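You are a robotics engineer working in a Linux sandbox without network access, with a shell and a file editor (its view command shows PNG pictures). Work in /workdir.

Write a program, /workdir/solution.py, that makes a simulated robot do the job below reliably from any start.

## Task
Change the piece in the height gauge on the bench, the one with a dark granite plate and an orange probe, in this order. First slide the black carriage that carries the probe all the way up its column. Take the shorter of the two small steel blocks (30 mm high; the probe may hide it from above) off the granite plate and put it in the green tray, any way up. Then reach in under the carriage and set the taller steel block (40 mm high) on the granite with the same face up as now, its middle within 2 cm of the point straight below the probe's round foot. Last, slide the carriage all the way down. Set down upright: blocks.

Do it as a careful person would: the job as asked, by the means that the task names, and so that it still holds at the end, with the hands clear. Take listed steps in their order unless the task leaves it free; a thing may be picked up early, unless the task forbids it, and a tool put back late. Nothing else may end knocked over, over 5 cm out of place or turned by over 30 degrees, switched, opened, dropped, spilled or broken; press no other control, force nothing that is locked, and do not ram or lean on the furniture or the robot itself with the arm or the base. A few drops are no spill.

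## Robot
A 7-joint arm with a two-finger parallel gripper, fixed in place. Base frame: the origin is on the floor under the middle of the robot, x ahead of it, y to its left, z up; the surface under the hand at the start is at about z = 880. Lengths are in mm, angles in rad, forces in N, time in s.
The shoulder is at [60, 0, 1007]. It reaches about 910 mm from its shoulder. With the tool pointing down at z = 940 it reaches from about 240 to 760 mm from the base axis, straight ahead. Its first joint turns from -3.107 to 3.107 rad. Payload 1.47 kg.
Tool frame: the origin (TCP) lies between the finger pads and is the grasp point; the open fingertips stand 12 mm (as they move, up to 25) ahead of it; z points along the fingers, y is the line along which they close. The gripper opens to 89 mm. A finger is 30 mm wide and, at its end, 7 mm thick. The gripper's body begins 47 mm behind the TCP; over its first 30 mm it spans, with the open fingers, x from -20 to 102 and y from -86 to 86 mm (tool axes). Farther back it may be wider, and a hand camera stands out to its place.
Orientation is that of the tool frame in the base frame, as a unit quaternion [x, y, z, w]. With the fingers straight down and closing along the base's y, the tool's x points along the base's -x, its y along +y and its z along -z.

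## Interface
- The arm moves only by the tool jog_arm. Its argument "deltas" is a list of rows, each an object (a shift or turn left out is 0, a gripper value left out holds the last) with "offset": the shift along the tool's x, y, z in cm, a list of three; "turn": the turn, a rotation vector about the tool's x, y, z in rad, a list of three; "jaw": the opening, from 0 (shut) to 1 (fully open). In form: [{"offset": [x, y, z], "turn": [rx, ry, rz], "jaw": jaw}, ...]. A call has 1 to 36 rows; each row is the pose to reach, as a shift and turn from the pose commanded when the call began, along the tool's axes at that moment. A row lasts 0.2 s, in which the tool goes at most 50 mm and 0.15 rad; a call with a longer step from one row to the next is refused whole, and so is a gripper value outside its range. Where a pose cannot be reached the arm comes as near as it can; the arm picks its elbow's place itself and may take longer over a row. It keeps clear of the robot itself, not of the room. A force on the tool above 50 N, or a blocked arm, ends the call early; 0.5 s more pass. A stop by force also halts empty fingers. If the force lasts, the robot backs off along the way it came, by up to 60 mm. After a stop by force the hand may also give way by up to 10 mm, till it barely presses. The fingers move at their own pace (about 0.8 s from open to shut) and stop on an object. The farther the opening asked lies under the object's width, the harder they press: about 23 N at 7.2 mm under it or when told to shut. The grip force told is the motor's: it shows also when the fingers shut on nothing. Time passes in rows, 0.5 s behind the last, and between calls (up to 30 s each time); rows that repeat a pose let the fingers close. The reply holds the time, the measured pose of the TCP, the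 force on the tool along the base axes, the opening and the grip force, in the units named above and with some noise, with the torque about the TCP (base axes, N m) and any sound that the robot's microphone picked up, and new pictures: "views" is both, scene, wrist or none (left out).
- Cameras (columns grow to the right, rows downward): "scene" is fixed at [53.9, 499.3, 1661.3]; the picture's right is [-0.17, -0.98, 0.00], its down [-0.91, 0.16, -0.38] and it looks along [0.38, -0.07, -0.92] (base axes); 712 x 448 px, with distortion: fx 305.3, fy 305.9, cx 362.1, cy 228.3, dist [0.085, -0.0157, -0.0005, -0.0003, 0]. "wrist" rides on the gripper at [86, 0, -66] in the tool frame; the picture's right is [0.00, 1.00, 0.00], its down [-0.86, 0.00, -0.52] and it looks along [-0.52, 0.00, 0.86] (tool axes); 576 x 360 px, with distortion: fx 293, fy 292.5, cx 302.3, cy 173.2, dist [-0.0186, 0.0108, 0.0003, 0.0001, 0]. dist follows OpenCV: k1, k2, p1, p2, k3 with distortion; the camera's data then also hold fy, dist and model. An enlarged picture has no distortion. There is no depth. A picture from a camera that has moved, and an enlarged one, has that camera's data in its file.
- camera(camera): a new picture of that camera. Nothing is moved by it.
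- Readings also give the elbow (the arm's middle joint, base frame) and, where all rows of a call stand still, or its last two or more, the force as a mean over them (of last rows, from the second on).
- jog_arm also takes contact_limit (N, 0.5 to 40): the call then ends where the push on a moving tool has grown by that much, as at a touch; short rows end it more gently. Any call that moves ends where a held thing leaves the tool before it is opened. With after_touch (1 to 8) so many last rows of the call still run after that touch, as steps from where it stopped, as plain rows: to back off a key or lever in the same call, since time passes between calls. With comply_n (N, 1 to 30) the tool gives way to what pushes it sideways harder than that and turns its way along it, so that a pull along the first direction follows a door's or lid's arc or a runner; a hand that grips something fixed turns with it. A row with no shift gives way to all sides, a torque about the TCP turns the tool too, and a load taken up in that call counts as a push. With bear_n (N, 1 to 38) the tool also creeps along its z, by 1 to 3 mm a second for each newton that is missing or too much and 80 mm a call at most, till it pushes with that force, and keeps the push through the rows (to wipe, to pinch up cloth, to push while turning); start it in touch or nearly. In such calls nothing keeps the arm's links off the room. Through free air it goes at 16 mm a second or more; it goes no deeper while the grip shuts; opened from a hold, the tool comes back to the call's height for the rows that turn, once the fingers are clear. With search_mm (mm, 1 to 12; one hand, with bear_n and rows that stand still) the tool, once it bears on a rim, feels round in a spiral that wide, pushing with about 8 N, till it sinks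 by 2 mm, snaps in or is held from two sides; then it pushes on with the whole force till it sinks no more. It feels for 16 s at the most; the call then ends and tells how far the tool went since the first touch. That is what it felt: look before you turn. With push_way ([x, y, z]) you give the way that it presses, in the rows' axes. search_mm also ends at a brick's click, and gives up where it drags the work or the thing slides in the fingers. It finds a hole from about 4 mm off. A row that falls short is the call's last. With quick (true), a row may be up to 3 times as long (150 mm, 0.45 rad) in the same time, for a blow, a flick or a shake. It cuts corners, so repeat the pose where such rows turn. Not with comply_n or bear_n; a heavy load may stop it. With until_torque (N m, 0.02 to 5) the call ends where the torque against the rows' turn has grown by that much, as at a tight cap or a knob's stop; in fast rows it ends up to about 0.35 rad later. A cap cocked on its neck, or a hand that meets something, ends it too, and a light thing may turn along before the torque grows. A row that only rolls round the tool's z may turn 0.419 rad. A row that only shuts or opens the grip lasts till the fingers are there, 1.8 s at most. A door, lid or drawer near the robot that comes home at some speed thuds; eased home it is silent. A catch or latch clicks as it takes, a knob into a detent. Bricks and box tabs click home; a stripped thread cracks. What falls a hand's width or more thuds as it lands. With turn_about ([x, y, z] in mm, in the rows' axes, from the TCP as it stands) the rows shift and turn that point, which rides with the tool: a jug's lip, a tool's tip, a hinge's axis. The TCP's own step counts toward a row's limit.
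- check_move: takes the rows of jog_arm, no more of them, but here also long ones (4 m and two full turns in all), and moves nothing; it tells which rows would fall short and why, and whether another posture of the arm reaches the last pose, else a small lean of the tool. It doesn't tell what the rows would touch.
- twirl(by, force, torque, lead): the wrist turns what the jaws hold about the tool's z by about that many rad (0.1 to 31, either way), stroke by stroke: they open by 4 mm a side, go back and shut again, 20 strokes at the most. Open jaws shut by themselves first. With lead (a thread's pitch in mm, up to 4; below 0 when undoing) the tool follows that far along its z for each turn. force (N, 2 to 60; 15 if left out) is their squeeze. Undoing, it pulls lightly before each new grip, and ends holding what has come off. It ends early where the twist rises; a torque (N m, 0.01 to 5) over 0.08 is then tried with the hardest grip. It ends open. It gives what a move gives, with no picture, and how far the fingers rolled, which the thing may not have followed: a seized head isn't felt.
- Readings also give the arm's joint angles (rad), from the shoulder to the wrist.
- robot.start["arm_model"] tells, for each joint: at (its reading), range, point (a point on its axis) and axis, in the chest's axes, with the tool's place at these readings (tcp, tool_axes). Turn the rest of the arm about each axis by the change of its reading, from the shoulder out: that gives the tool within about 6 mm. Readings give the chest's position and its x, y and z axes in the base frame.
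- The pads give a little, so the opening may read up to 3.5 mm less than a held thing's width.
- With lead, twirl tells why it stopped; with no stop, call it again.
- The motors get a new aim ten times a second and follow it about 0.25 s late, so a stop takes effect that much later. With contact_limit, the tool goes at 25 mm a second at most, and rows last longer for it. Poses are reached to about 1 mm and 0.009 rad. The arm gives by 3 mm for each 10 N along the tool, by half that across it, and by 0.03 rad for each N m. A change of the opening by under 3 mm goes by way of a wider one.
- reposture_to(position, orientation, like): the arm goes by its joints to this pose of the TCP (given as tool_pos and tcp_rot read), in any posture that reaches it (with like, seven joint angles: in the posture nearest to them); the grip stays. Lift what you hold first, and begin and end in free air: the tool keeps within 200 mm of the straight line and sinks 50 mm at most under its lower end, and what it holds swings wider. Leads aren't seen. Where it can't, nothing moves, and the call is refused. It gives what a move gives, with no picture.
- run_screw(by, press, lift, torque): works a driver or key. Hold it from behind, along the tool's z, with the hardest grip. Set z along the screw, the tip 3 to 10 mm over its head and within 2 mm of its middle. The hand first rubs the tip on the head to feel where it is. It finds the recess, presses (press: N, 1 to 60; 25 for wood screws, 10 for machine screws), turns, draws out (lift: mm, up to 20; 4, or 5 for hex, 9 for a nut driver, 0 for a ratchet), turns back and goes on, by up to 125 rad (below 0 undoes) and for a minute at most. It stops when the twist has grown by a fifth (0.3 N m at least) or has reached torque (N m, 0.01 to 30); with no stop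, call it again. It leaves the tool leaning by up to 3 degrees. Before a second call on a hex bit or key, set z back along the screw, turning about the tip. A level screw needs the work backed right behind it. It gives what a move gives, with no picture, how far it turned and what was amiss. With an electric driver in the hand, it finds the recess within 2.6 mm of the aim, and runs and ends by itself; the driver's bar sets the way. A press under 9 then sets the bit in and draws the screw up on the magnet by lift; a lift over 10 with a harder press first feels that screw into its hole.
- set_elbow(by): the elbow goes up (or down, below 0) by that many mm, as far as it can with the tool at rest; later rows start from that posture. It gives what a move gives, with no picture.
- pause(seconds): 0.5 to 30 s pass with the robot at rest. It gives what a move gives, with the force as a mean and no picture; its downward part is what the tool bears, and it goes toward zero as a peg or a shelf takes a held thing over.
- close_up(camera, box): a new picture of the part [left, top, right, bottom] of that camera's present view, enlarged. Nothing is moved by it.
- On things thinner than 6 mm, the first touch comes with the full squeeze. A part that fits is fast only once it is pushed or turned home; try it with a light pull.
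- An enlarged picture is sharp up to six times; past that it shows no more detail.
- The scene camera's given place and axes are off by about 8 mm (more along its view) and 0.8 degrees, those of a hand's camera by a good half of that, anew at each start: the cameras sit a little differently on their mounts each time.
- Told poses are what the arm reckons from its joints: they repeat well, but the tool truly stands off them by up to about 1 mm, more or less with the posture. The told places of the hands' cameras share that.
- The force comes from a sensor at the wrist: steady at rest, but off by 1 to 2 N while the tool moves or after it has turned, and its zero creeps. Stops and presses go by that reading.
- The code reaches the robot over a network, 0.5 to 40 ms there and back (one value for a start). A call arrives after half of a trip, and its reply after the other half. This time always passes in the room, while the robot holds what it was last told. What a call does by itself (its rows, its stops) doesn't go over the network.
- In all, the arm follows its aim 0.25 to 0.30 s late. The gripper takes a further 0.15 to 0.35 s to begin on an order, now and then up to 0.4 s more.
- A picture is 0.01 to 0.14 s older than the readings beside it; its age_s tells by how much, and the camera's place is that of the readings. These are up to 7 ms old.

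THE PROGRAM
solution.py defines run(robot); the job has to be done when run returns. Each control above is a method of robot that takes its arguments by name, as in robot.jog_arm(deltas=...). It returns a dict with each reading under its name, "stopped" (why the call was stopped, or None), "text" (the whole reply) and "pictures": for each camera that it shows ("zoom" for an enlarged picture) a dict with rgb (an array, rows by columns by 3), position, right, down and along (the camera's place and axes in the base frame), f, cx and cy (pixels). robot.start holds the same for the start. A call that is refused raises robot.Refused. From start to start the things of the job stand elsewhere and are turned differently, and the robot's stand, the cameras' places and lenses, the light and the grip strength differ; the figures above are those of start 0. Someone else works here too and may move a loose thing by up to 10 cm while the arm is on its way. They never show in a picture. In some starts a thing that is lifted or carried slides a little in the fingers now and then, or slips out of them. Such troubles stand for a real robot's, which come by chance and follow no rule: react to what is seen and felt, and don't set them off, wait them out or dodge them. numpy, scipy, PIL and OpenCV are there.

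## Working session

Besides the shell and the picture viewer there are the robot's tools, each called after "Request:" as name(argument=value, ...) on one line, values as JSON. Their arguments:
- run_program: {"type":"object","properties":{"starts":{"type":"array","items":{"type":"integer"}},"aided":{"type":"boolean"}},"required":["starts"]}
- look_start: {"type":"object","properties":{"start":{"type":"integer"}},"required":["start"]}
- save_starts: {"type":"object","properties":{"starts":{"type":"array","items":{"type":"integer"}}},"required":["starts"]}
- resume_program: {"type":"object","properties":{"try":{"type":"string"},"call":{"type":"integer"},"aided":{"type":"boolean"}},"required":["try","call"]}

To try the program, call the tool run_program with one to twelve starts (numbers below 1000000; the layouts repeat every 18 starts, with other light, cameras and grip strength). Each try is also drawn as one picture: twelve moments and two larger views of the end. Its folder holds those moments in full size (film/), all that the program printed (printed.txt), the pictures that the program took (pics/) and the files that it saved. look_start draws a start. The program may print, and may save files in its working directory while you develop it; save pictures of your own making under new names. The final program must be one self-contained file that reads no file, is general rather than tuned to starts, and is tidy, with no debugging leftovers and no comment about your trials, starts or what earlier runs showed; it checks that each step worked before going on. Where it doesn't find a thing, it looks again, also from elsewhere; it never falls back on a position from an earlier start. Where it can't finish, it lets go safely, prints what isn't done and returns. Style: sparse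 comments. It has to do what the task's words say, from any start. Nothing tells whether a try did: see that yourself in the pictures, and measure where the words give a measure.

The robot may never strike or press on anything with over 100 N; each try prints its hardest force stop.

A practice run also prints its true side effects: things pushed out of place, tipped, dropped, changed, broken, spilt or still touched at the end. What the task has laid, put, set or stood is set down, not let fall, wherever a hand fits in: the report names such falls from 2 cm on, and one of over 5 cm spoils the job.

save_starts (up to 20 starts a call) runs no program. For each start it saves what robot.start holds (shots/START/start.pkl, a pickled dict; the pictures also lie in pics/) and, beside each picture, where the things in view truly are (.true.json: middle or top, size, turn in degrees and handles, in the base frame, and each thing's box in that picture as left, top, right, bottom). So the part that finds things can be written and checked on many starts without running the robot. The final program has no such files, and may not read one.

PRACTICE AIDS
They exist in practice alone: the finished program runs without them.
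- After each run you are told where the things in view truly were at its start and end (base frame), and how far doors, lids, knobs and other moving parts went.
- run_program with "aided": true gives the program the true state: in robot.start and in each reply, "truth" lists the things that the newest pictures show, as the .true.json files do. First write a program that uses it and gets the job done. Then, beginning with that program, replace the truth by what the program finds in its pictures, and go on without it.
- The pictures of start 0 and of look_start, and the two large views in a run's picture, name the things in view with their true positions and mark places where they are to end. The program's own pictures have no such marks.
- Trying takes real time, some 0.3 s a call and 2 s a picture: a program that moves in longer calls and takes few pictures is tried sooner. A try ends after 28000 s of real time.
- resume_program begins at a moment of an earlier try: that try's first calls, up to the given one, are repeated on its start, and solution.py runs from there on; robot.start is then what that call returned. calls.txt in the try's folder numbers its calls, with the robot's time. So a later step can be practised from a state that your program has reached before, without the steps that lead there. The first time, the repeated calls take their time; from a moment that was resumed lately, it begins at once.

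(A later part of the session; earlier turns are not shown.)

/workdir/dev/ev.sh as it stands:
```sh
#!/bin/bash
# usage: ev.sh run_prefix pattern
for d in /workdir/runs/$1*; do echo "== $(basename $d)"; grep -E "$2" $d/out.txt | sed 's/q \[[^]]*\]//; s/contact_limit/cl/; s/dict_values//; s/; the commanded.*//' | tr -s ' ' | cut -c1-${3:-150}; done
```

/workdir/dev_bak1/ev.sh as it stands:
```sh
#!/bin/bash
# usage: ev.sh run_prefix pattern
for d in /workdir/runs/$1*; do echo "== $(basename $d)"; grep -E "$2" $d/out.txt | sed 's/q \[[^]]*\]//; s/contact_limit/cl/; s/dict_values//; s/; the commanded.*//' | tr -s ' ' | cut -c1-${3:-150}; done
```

Request:
run_program(starts=[7,14,20,35,22,34], aided=true)

```text
start 7: the program ran to its end; ended at 557 s after 430 calls; force stops 0; side effects: comparator carriage was not taken as far as it goes; picture: runs/009_start7/film.png
truly, at the start (base frame, mm): probe carriage middle [526.0, -664.0, 1107.0], slid to 40.0 (shut 0.0, open 90.0); setting block middle [485.0, -641.0, 945.0], turned -62.0 degrees; parts tray middle [318.0, -247.0, 905.0], turned -135.0 degrees; setting block middle [125.0, -595.0, 900.0], turned -28.0 degrees; probe spot top [481.0, -622.0, 930.0], turned -135.0 degrees
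truly, at the end (base frame, mm): probe carriage middle [526.0, -664.0, 1147.0], slid to -0.0 (shut 0.0, open 90.0); setting block middle [349.0, -401.0, 945.0], turned -63.0 degrees; parts tray middle [318.0, -247.0, 905.0], turned -135.0 degrees; setting block middle [125.0, -595.0, 900.0], turned -28.0 degrees; probe spot top [481.0, -622.0, 930.0], turned -135.0 degrees
truly, parts that move: probe carriage slides from 0 (shut) to 90 (open) mm: 40 at the start, -0 to 40.1 on the way, -0 at the end; probe plunger slides from 0 (shut) to 60 (open) mm: -0 at the start, -0 to -0 on the way, -0 at the end; right swing clamp of pallet twenty-three turns from 0 (shut) to 95 (open) degrees: 0 at the start, 0 to 0 on the way, 0 at the end; zero button slides from 0 (shut) to 3 (open) mm: -0 at the start, -0 to -0 on the way, -0 at the end; left swing clamp of pallet twenty-three turns from 0 (shut) to 95 (open) degrees: 0 at the start, 0 to 0 on the way, 0 at the end; spray bottle trigger turns from 0 (shut) to 20 (open) degrees: -0 at the start, -0 to -0 on the way, -0 at the end
Could not put the short block in the tray: the block was not found
Could not put the short block in the tray: the block was not found
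Could not put the short block in the tray: the block was not found
Not done: put the short block in the tray; set the tall block under the probe; slide the carriage down

start 14: the program ran to its end; ended at 396 s after 295 calls; force stops 0; side effects: setting block tipped; comparator carriage was not taken as far as it goes; picture: runs/009_start14/film.png
truly, at the start (base frame, mm): probe carriage middle [522.0, 596.0, 1107.0], slid to 40.0 (shut 0.0, open 90.0); setting block middle [481.0, 552.0, 945.0], turned -45.0 degrees; parts tray middle [117.0, 342.0, 905.0], turned -44.0 degrees; setting block middle [341.0, 246.0, 900.0], turned 108.0 degrees; probe spot top [481.0, 552.0, 930.0], turned -45.0 degrees
truly, at the end (base frame, mm): probe carriage middle [522.0, 596.0, 1147.0], slid to -0.0 (shut 0.0, open 90.0); setting block middle [109.0, 341.0, 899.0], turned -66.0 degrees; parts tray middle [114.0, 340.0, 905.0], turned -45.0 degrees; setting block middle [373.0, 450.0, 945.0], turned 46.0 degrees; probe spot top [481.0, 552.0, 930.0], turned -45.0 degrees; probe plunger middle [481.0, 552.0, 1042.0], slid to -0.0 (shut 0.0, open 60.0); route card middle [562.0, 202.0, 880.0], turned -42.0 degrees; rubber stamp middle [693.0, 382.0, 919.0], turned -45.0 degrees; zero button middle [715.0, 553.0, 985.0], slid to -0.0 (shut 0.0, open 3.0); calibration pallet middle [179.0, 710.0, 953.0], turned -45.0 degrees
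truly, parts that move: probe carriage slides from 0 (shut) to 90 (open) mm: 40 at the start, -0 to 40.1 on the way, -0 at the end; probe plunger slides from 0 (shut) to 60 (open) mm: -0 at the start, -0 to -0 on the way, -0 at the end; zero button slides from 0 (shut) to 3 (open) mm: -0 at the start, -0 to -0 on the way, -0 at the end; spray bottle trigger turns from 0 (shut) to 20 (open) degrees: -0 at the start, -0 to -0 on the way, -0 at the end
Could not set the tall block under the probe: the arm did not reach a pose
Could not set the tall block under the probe: the arm did not reach a pose
Could not set the tall block under the probe: the arm did not reach a pose
Not done: set the tall block under the probe; slide the carriage down

start 20: the program ran to its end; ended at 478 s after 342 calls; force stops 0; side effects: none; picture: runs/009_start20/film.png
truly, at the start (base frame, mm): probe carriage middle [596.0, -522.0, 1107.0], slid to 40.0 (shut 0.0, open 90.0); setting block middle [552.0, -481.0, 945.0], turned -135.0 degrees; parts tray middle [342.0, -146.0, 905.0], turned -47.0 degrees; setting block middle [149.0, -267.0, 900.0], turned -60.0 degrees; probe spot top [552.0, -481.0, 930.0], turned -135.0 degrees
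truly, at the end (base frame, mm): probe carriage middle [596.0, -522.0, 1057.0], slid to 90.0 (shut 0.0, open 90.0); setting block middle [312.0, -109.0, 899.0], turned -118.0 degrees; parts tray middle [311.0, -112.0, 905.0], turned -55.0 degrees; setting block middle [551.0, -480.0, 950.0], turned 134.0 degrees; probe spot top [552.0, -481.0, 930.0], turned -135.0 degrees; probe plunger middle [552.0, -481.0, 992.0], slid to 40.0 (shut 0.0, open 60.0); right swing clamp of pallet twenty-three middle [841.0, -420.0, 1134.0], turned to 0.0 degrees (shut 0.0, open 95.0); calibration pallet middle [710.0, -179.0, 953.0], turned -135.0 degrees; parts brush middle [813.0, -573.0, 897.0], turned -47.0 degrees; fixture pallet middle [938.0, -407.0, 1065.0], turned -135.0 degrees; cast housing middle [957.0, -426.0, 1102.0], turned -117.0 degrees; rubber stamp middle [382.0, -693.0, 919.0], turned -135.0 degrees
truly, parts that move: probe carriage slides from 0 (shut) to 90 (open) mm: 40 at the start, -0 to 90 on the way, 90 at the end; probe plunger slides from 0 (shut) to 60 (open) mm: -0 at the start, -0 to 40 on the way, 40 at the end; zero button slides from 0 (shut) to 3 (open) mm: -0 at the start, -0 to -0 on the way, -0 at the end; right swing clamp of pallet twenty-three turns from 0 (shut) to 95 (open) degrees: 0 at the start, 0 to 0 on the way, 0 at the end; left swing clamp of pallet twenty-three turns from 0 (shut) to 95 (open) degrees: 0 at the start, 0 to 0 on the way, 0 at the end; spray bottle trigger turns from 0 (shut) to 20 (open) degrees: -0 at the start, -0 to -0 on the way, -0 at the end
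Could not put the short block in the tray: the arm did not reach a pose
Done: short block in the tray, tall block under the probe, carriage down.

start 35: the program ran to its end; ended at 388 s after 277 calls; force stops 0; side effects: none; picture: runs/009_start35/film.png
truly, at the start (base frame, mm): probe carriage middle [452.0, 667.0, 1107.0], slid to 40.0 (shut 0.0, open 90.0); setting block middle [418.0, 636.0, 945.0], turned -176.0 degrees; parts tray middle [27.0, 447.0, 905.0], turned 47.0 degrees; setting block middle [280.0, 250.0, 900.0], turned -19.0 degrees; probe spot top [410.0, 622.0, 930.0], turned -45.0 degrees; route card middle [491.0, 272.0, 880.0], turned -42.0 degrees
truly, at the end (base frame, mm): probe carriage middle [452.0, 667.0, 1057.0], slid to 90.0 (shut 0.0, open 90.0); setting block middle [25.0, 439.0, 901.0], turned 59.0 degrees; parts tray middle [20.0, 441.0, 905.0], turned 45.0 degrees; setting block middle [410.0, 621.0, 950.0], turned -44.0 degrees; probe spot top [410.0, 622.0, 930.0], turned -45.0 degrees; probe plunger middle [410.0, 622.0, 992.0], slid to 40.0 (shut 0.0, open 60.0); right swing clamp of pallet twenty-three middle [349.0, 912.0, 1134.0], turned to 0.0 degrees (shut 0.0, open 95.0); calibration pallet middle [108.0, 780.0, 953.0], turned -45.0 degrees; zero button middle [644.0, 624.0, 985.0], slid to -0.0 (shut 0.0, open 3.0); parts brush middle [502.0, 884.0, 897.0], turned 43.0 degrees; fixture pallet middle [337.0, 1009.0, 1065.0], turned -45.0 degrees; rubber stamp middle [622.0, 453.0, 919.0], turned -45.0 degrees; cast housing middle [355.0, 1028.0, 1102.0], turned -27.0 degrees
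truly, parts that move: probe carriage slides from 0 (shut) to 90 (open) mm: 40 at the start, -0 to 90 on the way, 90 at the end; probe plunger slides from 0 (shut) to 60 (open) mm: -0 at the start, -0 to 40 on the way, 40 at the end; zero button slides from 0 (shut) to 3 (open) mm: -0 at the start, -0 to -0 on the way, -0 at the end; spray bottle trigger turns from 0 (shut) to 20 (open) degrees: -0 at the start, -0 to -0 on the way, -0 at the end; left swing clamp of pallet twenty-three turns from 0 (shut) to 95 (open) degrees: 0 at the start, 0 to 0 on the way, 0 at the end; right swing clamp of pallet twenty-three turns from 0 (shut) to 95 (open) degrees: 0 at the start, 0 to 0 on the way, 0 at the end
Done: short block in the tray, tall block under the probe, carriage down.

start 22: the simulator could not run this start; take another

start 34: the simulator could not run this start; take another
```

```bash
cd /workdir/dev; ./ev.sh 009_start7 'TESTDROP|BLOCK|PERCH|reject|cand|TRAY|CONFIRM|GRASP|STEP|^pic' 200 | sed -n '/TESTDROP/,/STEP/p' | head -34; grep -n -B9 '^STEP set the tall' ../runs/009_start14/out.txt | grep -v truth | tail -22 | tr -s ' '| cut -c1-190 | head -13;  grep -n -B5 '^STEP put the' ../runs/009_start20/out.txt | grep -v truth | tail -5 | tr -s ' '| cut -c1-190; ./ev.sh 009_start20 'TRAY|TESTDROP|LABEL|TIP|left the|PERCH|GRASP'
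```

```text
TESTDROP 14.40 [ 352.07 -405.88 911.3 ]
pic 24 w cpu 7.86
candidate 0.58 T(33.2 -338.8 881.5 134d 35x30x30)
pic 25 z cpu 9.20
rejected [(0.5376855006603489, T(27.7 -332.6 881.5 133d 30x30x35))]
candidate 0.57 T(514.2 -271.1 881.5 139d 35x30x30)
pic 26 z cpu 9.50
rejected [(0.5923750451375704, T(510.4 -275.4 881.5 139d 40x30x35))]
candidate 0.54 T(19.9 -95.8 881.5 18d 35x30x30)
pic 27 z cpu 9.80
pic 28 w cpu 10.15
pic 29 z cpu 10.16
BLOCK 0.10 T(21.9 -99.1 881.5 111d 30x30x35) 2 [-0.37, 0.1, 0.04, -0.17, -0.14]
pic 30 w cpu 10.49
candidate 0.67 T(107.5 -579.4 881.5 48d 35x30x30)
pic 31 z cpu 11.85
pic 32 w cpu 12.41
pic 33 z cpu 12.42
BLOCK 0.85 T(125.4 -594.8 881.5 151d 35x30x40) 2 [0.73, 0.71, 0.85, -0.0, 0.61]
candidate 0.56 T(180.2 -625.1 881.5 48d 35x30x30)
pic 34 z cpu 12.80
rejected [(0.49523331343891863, T(180.5 -626.8 881.5 51d 35x30x30))]
candidate 0.56 T(202.2 -644.8 881.5 46d 35x30x30)
pic 35 z cpu 13.13
rejected [(0.4642256999026333, T(179.2 -630.1 881.5 142d 40x30x35))]
pic 36 w cpu 13.46
candidate 0.79 T(351.9 -405.4 881.5 117d 35x30x30)
pic 37 z cpu 14.73
pic 38 w cpu 15.18
pic 39 z cpu 15.20
BLOCK 0.30 T(356.9 -407.5 881.5 103d 35x30x30) 2 [0.3, 0.1, 0.19, 0.17, 0.14]
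candidate 0.65 T(139.5 -635.4 881.5 50d 35x30x30)
pic 40 z cpu 15.51
rejected [(0.6294223377508931, T(143.7 -636.6 881.5 133d 35x30x40))]
188-travel (0, 0, 0) 18
189-jog 13 {} [ 146.1 294.7 1051.6] err [ 0.42 0.2 -0.33] 0.00 q [ 1.05 -0.69 0.16 2.41 0.13 1.32 1.82] F [0.1 0.2 0.1] 88.80 None
190-pic 42 w cpu 11.72
192-pic 43 z cpu 11.73
193-BLOCK 0.97 T(109.8 340.3 883.6 115d 35x30x30) 2 [0.97, 0.63, 0.57, 0.57, 0.65]
194:STEP set the tall block under the probe
--
387-grip 59 58.50 [373. 449.8 977.6] [-0.1 -0.1 0.1]
388-jog 8 {} [374. 448.5 991.6] err [ -6.19 5.65 -96. ] 0.00 q [ 3.06 -0.81 -1.62 1.6 -0.82 1.51 2.25] F [-0.1 -0.1 -0.2] 58.50 None
389-grip 89.00 88.50 [374. 448.6 991.6] [-0.1 -0.1 -0.2]
390-pic 91 w cpu 19.90
392-candidate 0.74 T(381.4 442.4 929.6 137d 35x30x40)
393-pic 92 z cpu 20.12
62-pic 11 z cpu 4.33
63-travel (30, 80, 40) 18
64-jog 28 {} [ 424. -431.4 1156.1] err [-0.39 -0.27 0.58] 0.01 q [-3.01 -0.67 1.45 1.35 0.93 1.67 0.67] F [-1.6 -0.1 0.2] 88.80 None
65-jog 7 {} [ 417.9 -444.8 1151.4] err [-54.15 60.25 64.56] 0.00 q [-3.06 -0.53 1.63 1.36 0.8 1.57 1.05] F [-1.6 -0.1 0.9] 88.80 None
66:STEP put the short block in the tray
== 009_start20
TRAY 0.53 T(341.5 -141.6 879.5 43d 250x250x50)
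GRASP G(turn 270 tilt 42 b13 h33 o59) 7.00
GRASP G(turn 180 tilt 0 b0 h29 o54) 7.00
TESTDROP 14.74 [ 403.69 -283.58 909.79]
TRAY 0.65 T(313.0 -110.6 879.5 35d 250x250x50)
GRASP G(turn 90 tilt 0 b17 h29 o59) 7.00
TRAY 0.73 T(309.0 -109.5 879.5 126d 250x250x50)
GRASP G(turn 0 tilt 0 b0 h29 o54) 7.00
GRASP G(turn 0 tilt 0 b0 h29 o54) 7.00
TESTDROP 11.69 [ 350.48 -340.93 913.42]
GRASP G(turn 270 tilt 0 b-17 h29 o64) 7.00
TIP G(turn 0 tilt 42 b13 h33 o59)
LABEL 0.45 0.46 0.76
TIP G(turn 270 tilt 42 b18 h33 o59)
TIP G(turn 180 tilt 42 b13 h33 o59)
LABEL 0.45 0.21 0.21
LABEL 0.45 0.67 0.43
GRASP G(turn 180 tilt 42 b13 h33 o54) 7.00
```

```bash
cd /workdir/dev && ls && wc -l p_*.py && cat p_head.py p_shape.py p_arm.py
```

```text
base.py
build.py
cam.py
dbg.py
e1.py
e2.py
e3.py
e4.py
ev.sh
lib.py
mont.py
p_arm.py
p_head.py
p_job.py
p_see.py
p_shape.py
sh2.py
show.py
t1.py
t10.py
t11.py
t12.py
t13.py
t14.py
t15.py
t16.py
t17.py
t18.py
t2.py
t3.py
t4.py
t5.py
t6.py
t7.py
t8.py
t9.py
x_drop.py
  123 p_arm.py
  117 p_head.py
  602 p_job.py
  408 p_see.py
   86 p_shape.py
 1336 total
"""Change the piece in the height gauge: carriage up, short block to the tray,
tall block under the probe, carriage down. Lengths in mm, angles in rad."""
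from contextlib import suppress
from dataclasses import dataclass, replace
from itertools import chain, combinations, permutations, product

import cv2
import numpy as np
from scipy import ndimage
from scipy.optimize import least_squares
from scipy.spatial.transform import Rotation

UP = np.array([0.0, 0.0, 1.0])
BENCH_Z = 880.0
FULL_OPENING = 89.0
CAMERA_PLACE = np.array([86.0, 0.0, -66.0])
CAMERA_AXES = np.array([[0, 1, 0], [-0.856, 0, -0.518], [-0.518, 0, 0.856]]).T

# The gauge's frame: origin on the granite below the probe, x toward the column, y to the left.
PLATE_FRONT, PLATE_BACK, PLATE_HALF, PLATE_HEIGHT = -230.0, 140.0, 140.0, 50.0
COLUMN_X = 80.0
TRAVEL = 90.0
FOOT_RADIUS = 22.0
# Heights on the carriage, counted from the probe's foot when that hangs free.
PROBE_LOW, PROBE_HIGH, PROBE_RADIUS = 78.0, 170.0, 18.0
HANDLE_Z, HANDLE_Y, HANDLE_RADIUS = 130.0, 78.0, 8.0

# Each block's length, width and height: upright first, then lying on a side.
SHORT = ((35, 30, 30), (30, 30, 35))
TALL = ((35, 30, 40), (40, 35, 30), (40, 30, 35))
TRAY, TRAY_WALL, TRAY_FLOOR = (250, 250, 50), 16.0, 4.0
STAGE = (-150.0, 0.0, 0.0)  # open granite in front of the probe, where the grip is changed
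REACH_TILT, REACH_HEIGHT = np.radians(42), 33.0
ORANGE, GREEN = ((13, 36), 0.55), ((115, 175), 0.22)  # hues and least saturation


class Failed(Exception):
    """A step could not be done."""


# ---------------------------------------------------------------- geometry

def unit(v):
    return v / np.linalg.norm(v, axis=-1, keepdims=True)


def wrap(angle, period=2 * np.pi):
    return (angle + period / 2) % period - period / 2


def level(heading):
    return np.array([np.cos(heading), np.sin(heading), 0.0])


def bearing(v):
    return np.arctan2(v[1], v[0])


def turned(vector):
    return Rotation.from_rotvec(vector).as_matrix()


def turn_of(matrix):
    return Rotation.from_matrix(matrix).as_rotvec()


def tool_axes(heading, tilt=0.0, roll=0.0):
    """Fingers leaning from straight down toward heading; with no roll the camera trails."""
    z = level(heading) * np.sin(tilt) - UP * np.cos(tilt)
    x = -level(heading) * np.cos(tilt) - UP * np.sin(tilt)
    return np.column_stack([x, np.cross(z, x), z]) @ turned(UP * roll)


@dataclass
class Thing:
    """A thing's foot, turn and size; a block may also slant about its middle."""
    foot: np.ndarray
    yaw: float
    size: tuple = (0.0, 0.0, 0.0)
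    slant: float = 0.0

    def world(self, points):
        return self.foot + np.asarray(points, float) @ turned(UP * self.yaw).T

    def local(self, points):
        return (np.asarray(points, float) - self.foot) @ turned(UP * self.yaw)

    @property
    def middle(self):
        return self.foot + UP * self.size[2] / 2


@dataclass
class Grasp:
    """A way to hold a block: from above, or leaning so that the hand fits under the probe."""
    turn: float
    tilt: float
    behind: float
    height: float
    opening: float

    def pose(self, block):
        heading = block.yaw + self.turn
        return (block.foot - level(heading) * self.behind + UP * self.height,
                tool_axes(heading, self.tilt))

    def way_out(self, pos, rot):
        """The poses just clear of the block and, farther out, with a good view of it."""
        back = level(bearing(rot[:, 0]))
        steps = ((50, 15), (80, 80)) if self.tilt > 0 else ((0, 55), (10, 110))
        return [(pos + back * out + UP * up, rot) for out, up in steps]

    def tipped(self, block):
        """What a leaning grasp becomes once the block has been tipped forward by a quarter turn."""
        return replace(self, tilt=self.tilt - np.pi / 2, behind=block.size[2] / 2 - self.height)


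def finger_reach(opening):
    """How far the fingertips stand ahead of the TCP; they swing forward as they shut."""
    return np.sqrt(54.7 ** 2 - (opening / 2 - 9.5) ** 2) - 30.0


def lattice(low, high, spacing):
    axes = [np.linspace(a, b, int(np.ceil(abs(b - a) / spacing)) + 1) for a, b in zip(low, high)]
    return np.stack(np.meshgrid(*axes, indexing="ij"), -1).reshape(-1, len(axes))


def finger_boxes(opening):
    tip, half = finger_reach(opening), opening / 2
    return [((-x, side * inner, back), (x, side * outer, front))
            for side in (-1, 1)
            for x, inner, outer, back, front in ((16, half, half + 7, tip - 42, tip),
                                                 (9, half + 7, half + 14, tip - 42, tip - 9),
                                                 (15, half, half + 18, -50, tip - 42),
                                                 (7, half + 18, 58 + 0.63 * half, -80, tip - 62))]


def hand_points(opening):
    """Points of the hand in the tool frame: fingers, body, side box, wrist and camera."""
    points = [lattice(low, high, 7) for low, high in finger_boxes(opening)]
    for z in np.linspace(-48, -160, 15):
        part = (-48 - z) / 112
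        points.append(lattice((-21 - 17 * part, -53, z), (30 + 8 * part, 53, z), 12))
    points.append(lattice((-58, -18, -125), (-35, 18, -84), 9))
    points.append(lattice((-42, -55, -290), (42, 55, -160), 22))
    for low, high in (((-21, -15, -35), (21, 15, -8)), ((-10, 10, -40), (10, 75, -25))):
        points.append(CAMERA_PLACE + lattice(low, high, 9) @ CAMERA_AXES.T)
    return np.vstack(points)


def slab(low, high):
    return np.r_[np.add(low, high) / 2, np.subtract(high, low) / 2, 0.0]


def post(x, y, radius, low, high):
    return np.array([x, y, (low + high) / 2, 0.0, 0.0, (high - low) / 2, radius])


def distance_to(solids, points):
    """Each point's distance from the nearest of the slabs and posts."""
    solids = np.array(solids)
    x, y, z = (np.abs(points[:, k:k + 1] - solids[:, k]) - solids[:, k + 3] for k in range(3))

    def outside(a, b):
        return np.hypot(np.maximum(a, 0), np.maximum(b, 0)) + np.minimum(np.maximum(a, b), 0)

    return outside(outside(x, y) - solids[:, 6], z).min(1)


def gauge_solids(lift):
    """The gauge and its surroundings; surfaces to grasp on are sunk, as fingers go near them."""
    return [slab((-2000, -2000, -200), (2000, 2000, -PLATE_HEIGHT - 5)),
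            slab((PLATE_FRONT, -PLATE_HALF, -100), (PLATE_BACK, PLATE_HALF, -5)),
            slab((PLATE_BACK, -600, -100), (500, 600, 300)),  # the display and all else behind
            post(COLUMN_X, 0, 31, 0, 16), post(COLUMN_X, 0, 18, 0, 335),
            post(COLUMN_X, -42, 9, 0, lift + 125),  # the gas spring
            post(0, 0, FOOT_RADIUS, lift, lift + 5), post(0, 0, 4, lift, lift + PROBE_LOW),
            post(0, 0, PROBE_RADIUS, lift + PROBE_LOW, lift + PROBE_HIGH),
            slab((0, -13, lift + 113), (COLUMN_X, 13, lift + 147)),
            slab((COLUMN_X - 27, -27, lift + 100), (COLUMN_X + 27, 27, lift + 160)),
            slab((COLUMN_X - 9, 0, lift + HANDLE_Z - 9), (COLUMN_X + 9, 102, lift + HANDLE_Z + 9))]


def tray_solids():
    half, inner = TRAY[0] / 2, TRAY[0] / 2 - TRAY_WALL
    return [slab((*low, 0), (*high, TRAY[2]))
            for low, high in (((-half, -half), (-inner, half)), ((inner, -half), (half, half)),
                              ((-half, -half), (half, -inner)), ((-half, inner), (half, half)))]


def between(start, end, step):
    """Poses along a straight line, without its start."""
    shift, turn = end[0] - start[0], turn_of(end[1] @ start[1].T)
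    count = int(max(np.linalg.norm(shift) / step, np.linalg.norm(turn) / 0.125)) + 1
    return [(start[0] + shift * s, turned(turn * s) @ start[1])
            for s in np.arange(1, count + 1) / count]


def camera_pose(target, rot, distance):
    """The tool's pose with these axes that has target in the middle of the hand camera's view."""
    return target - rot @ (CAMERA_PLACE + CAMERA_AXES[:, 2] * distance), rot


# ---------------------------------------------------------------- the arm

class Arm:
    """Moves the tool to poses in the base frame and keeps the latest readings."""

    def __init__(self, robot):
        self.robot = robot
        model = robot.start["arm_model"]
        chest = np.array(robot.start["chest position"])
        axes = np.array(robot.start["chest axes"])
        self.zero = np.array(model["at"])
        self.limits = np.array(model["range"]).T
        self.joint_points = chest + np.array(model["point"]) @ axes
        self.joint_axes = unit(np.array(model["axis"]) @ axes)
        self.zero_pos = chest + np.array(model["tcp"]) @ axes
        self.zero_rot = (np.array(model["tool_axes"]) @ axes).T
        self.shoulder = self.joint_points[0]
        self.note(robot.start)

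    def note(self, reply, asked_rot=None):
        self.pos = np.array(reply["tool_pos"], float)
        self.rot = self.measured_rot = Rotation.from_quat(reply["tcp_rot"]).as_matrix()
        # Rows count from the commanded axes, so keep those while the tool has followed them.
        if asked_rot is not None and np.linalg.norm(turn_of(asked_rot @ self.rot.T)) < 0.012:
            self.rot = asked_rot
        self.joints = np.array(reply["joint angles"])
        self.force = np.array(reply["force"])
        self.opening = reply["opening"]
        self.elbow = np.array(reply["elbow"])
        return reply["stopped"]

    def forward(self, joints):
        rot, shift, points, axes = np.eye(3), np.zeros(3), [], []
        turns = turned(self.joint_axes * (joints - self.zero)[:, None])
        for point, axis, turn in zip(self.joint_points, self.joint_axes, turns):
            points.append(rot @ point + shift)
            axes.append(rot @ axis)
            shift = shift + rot @ (point - turn @ point)
            rot = rot @ turn
        return rot @ self.zero_pos + shift, rot @ self.zero_rot, np.array(points), np.array(axes)

    def reaches(self, pos, rot, bend=0.7):
        """Whether the arm gets to a pose with its elbow still bent by this much."""
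        azimuth, *_, spin = self.coordinates(pos, rot)
        joints = np.array([azimuth, 0.2, 0.0, 1.4, 0.0, 1.2, -0.85 * spin])
        low, high = self.limits[0] + 0.1, self.limits[1] - 0.1
        for _ in range(60):
            at, axes_now, points, axes = self.forward(joints)
            error = np.r_[(pos - at) / 300, turn_of(rot @ axes_now.T)]
            if np.abs(error).max() < 1e-3:
                return joints[3] > bend
            jacobian = np.vstack([np.cross(axes, at - points).T / 300, axes.T])
            jacobian[:, (joints == low) | (joints == high)] *= 0.1
            step = jacobian.T @ np.linalg.solve(jacobian @ jacobian.T + 1e-3 * np.eye(6), error)
            step *= min(1.0, 0.3 / np.abs(step).max())
            joints = np.clip(joints + step, low, high)
        return False

    def coordinates(self, pos, rot):
        """A pose as azimuth, radius and height round the shoulder, the tool's lean and its spin."""
        out = pos - self.shoulder
        rot = turned(-UP * bearing(out)) @ rot
        axis = np.cross(-UP, rot[:, 2])
        lean = axis / np.sinc(np.arccos(np.clip(-rot[2, 2], -1, 1)) / np.pi)
        spin = bearing(turned(-lean) @ rot[:, 0])
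        return np.array([bearing(out), np.hypot(*out[:2]), pos[2], lean[0], lean[1], spin])

    def pose(self, coordinates):
        azimuth, radius, height, lean_x, lean_y, spin = coordinates
        pos = self.shoulder * [1, 1, 0] + level(azimuth) * radius + UP * height
        return pos, turned(UP * azimuth) @ turned([lean_x, lean_y, 0]) @ tool_axes(spin + np.pi)

    def arc(self, start, end):
        """Poses that lead round the shoulder without spinning the wrist through its end stop."""
        first, last = self.coordinates(*start), self.coordinates(*end)
        if abs(first[5]) > 2.2 and first[5] * (self.joints[4] + self.joints[6]) > 0:
            first[5] -= np.sign(first[5]) * 2 * np.pi
        if abs(last[5]) > 3.0 and first[5] * last[5] < 0:
            last[5] -= np.sign(last[5]) * 2 * np.pi
        fine = [self.pose(first + (last - first) * s) for s in np.linspace(0, 1, 21)]
        rows = max(max(np.linalg.norm(b[0] - a[0]) / 38, np.linalg.norm(turn_of(b[1] @ a[1].T)) / 0.12)
                   for a, b in zip(fine, fine[1:]))
        count = int(rows * 20) + 1
        return [self.pose(first + (last - first) * k / count) for k in range(1, count + 1)]

    def follow(self, poses, **options):
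        """Runs through poses, one a row; returns why the arm stopped early, or None."""
        while poses:
            if (np.linalg.norm(poses[0][0] - self.pos) > 49
                    or np.linalg.norm(turn_of(poses[0][1] @ self.rot.T)) > 0.149):
                return "the arm fell short of its path"
            part, poses = poses[:36], poses[36:]
            while np.linalg.norm([turn_of(self.rot.T @ rot) for _, rot in part], axis=1).max() > 2.9:
                poses.insert(0, part.pop())
            rows = [{"offset": (self.rot.T @ (pos - self.pos) / 10).tolist(),
                     "turn": turn_of(self.rot.T @ rot).tolist()} for pos, rot in part]
            stopped = self.note(self.robot.jog_arm(deltas=rows, **options), part[-1][1])
            DBG("jog", len(rows), options, self.pos, "err", self.pos - part[-1][0], np.linalg.norm(turn_of(part[-1][1] @ self.measured_rot.T)).round(3), "q", self.joints, "F", self.force, self.opening, stopped)
            if stopped:
                return stopped
        return None

    def through(self, poses, step=25.0, **options):
        corners = [(self.pos, self.rot), *poses]
        return self.follow([pose for a, b in zip(corners, corners[1:]) for pose in between(a, b, step)],
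                           **options)

    def settle(self, pos, rot):
        """Takes out what is left between the tool and a pose that it was sent to."""
        for _ in range(3):
            miss, skew = np.linalg.norm(pos - self.pos), np.linalg.norm(turn_of(rot @ self.rot.T))
            if miss > 25 or skew > 0.2:
                raise Failed("the arm did not reach a pose")
            if miss < 1.3 and skew < 0.006:
                return
            self.through([(pos, rot)])

    def grip(self, opening):
        rows = [{"jaw": float(min(1.0, opening / FULL_OPENING))}] * 2
        self.note(self.robot.jog_arm(deltas=rows), self.rot)
        DBG("grip", opening, self.opening, self.pos, self.force)
```

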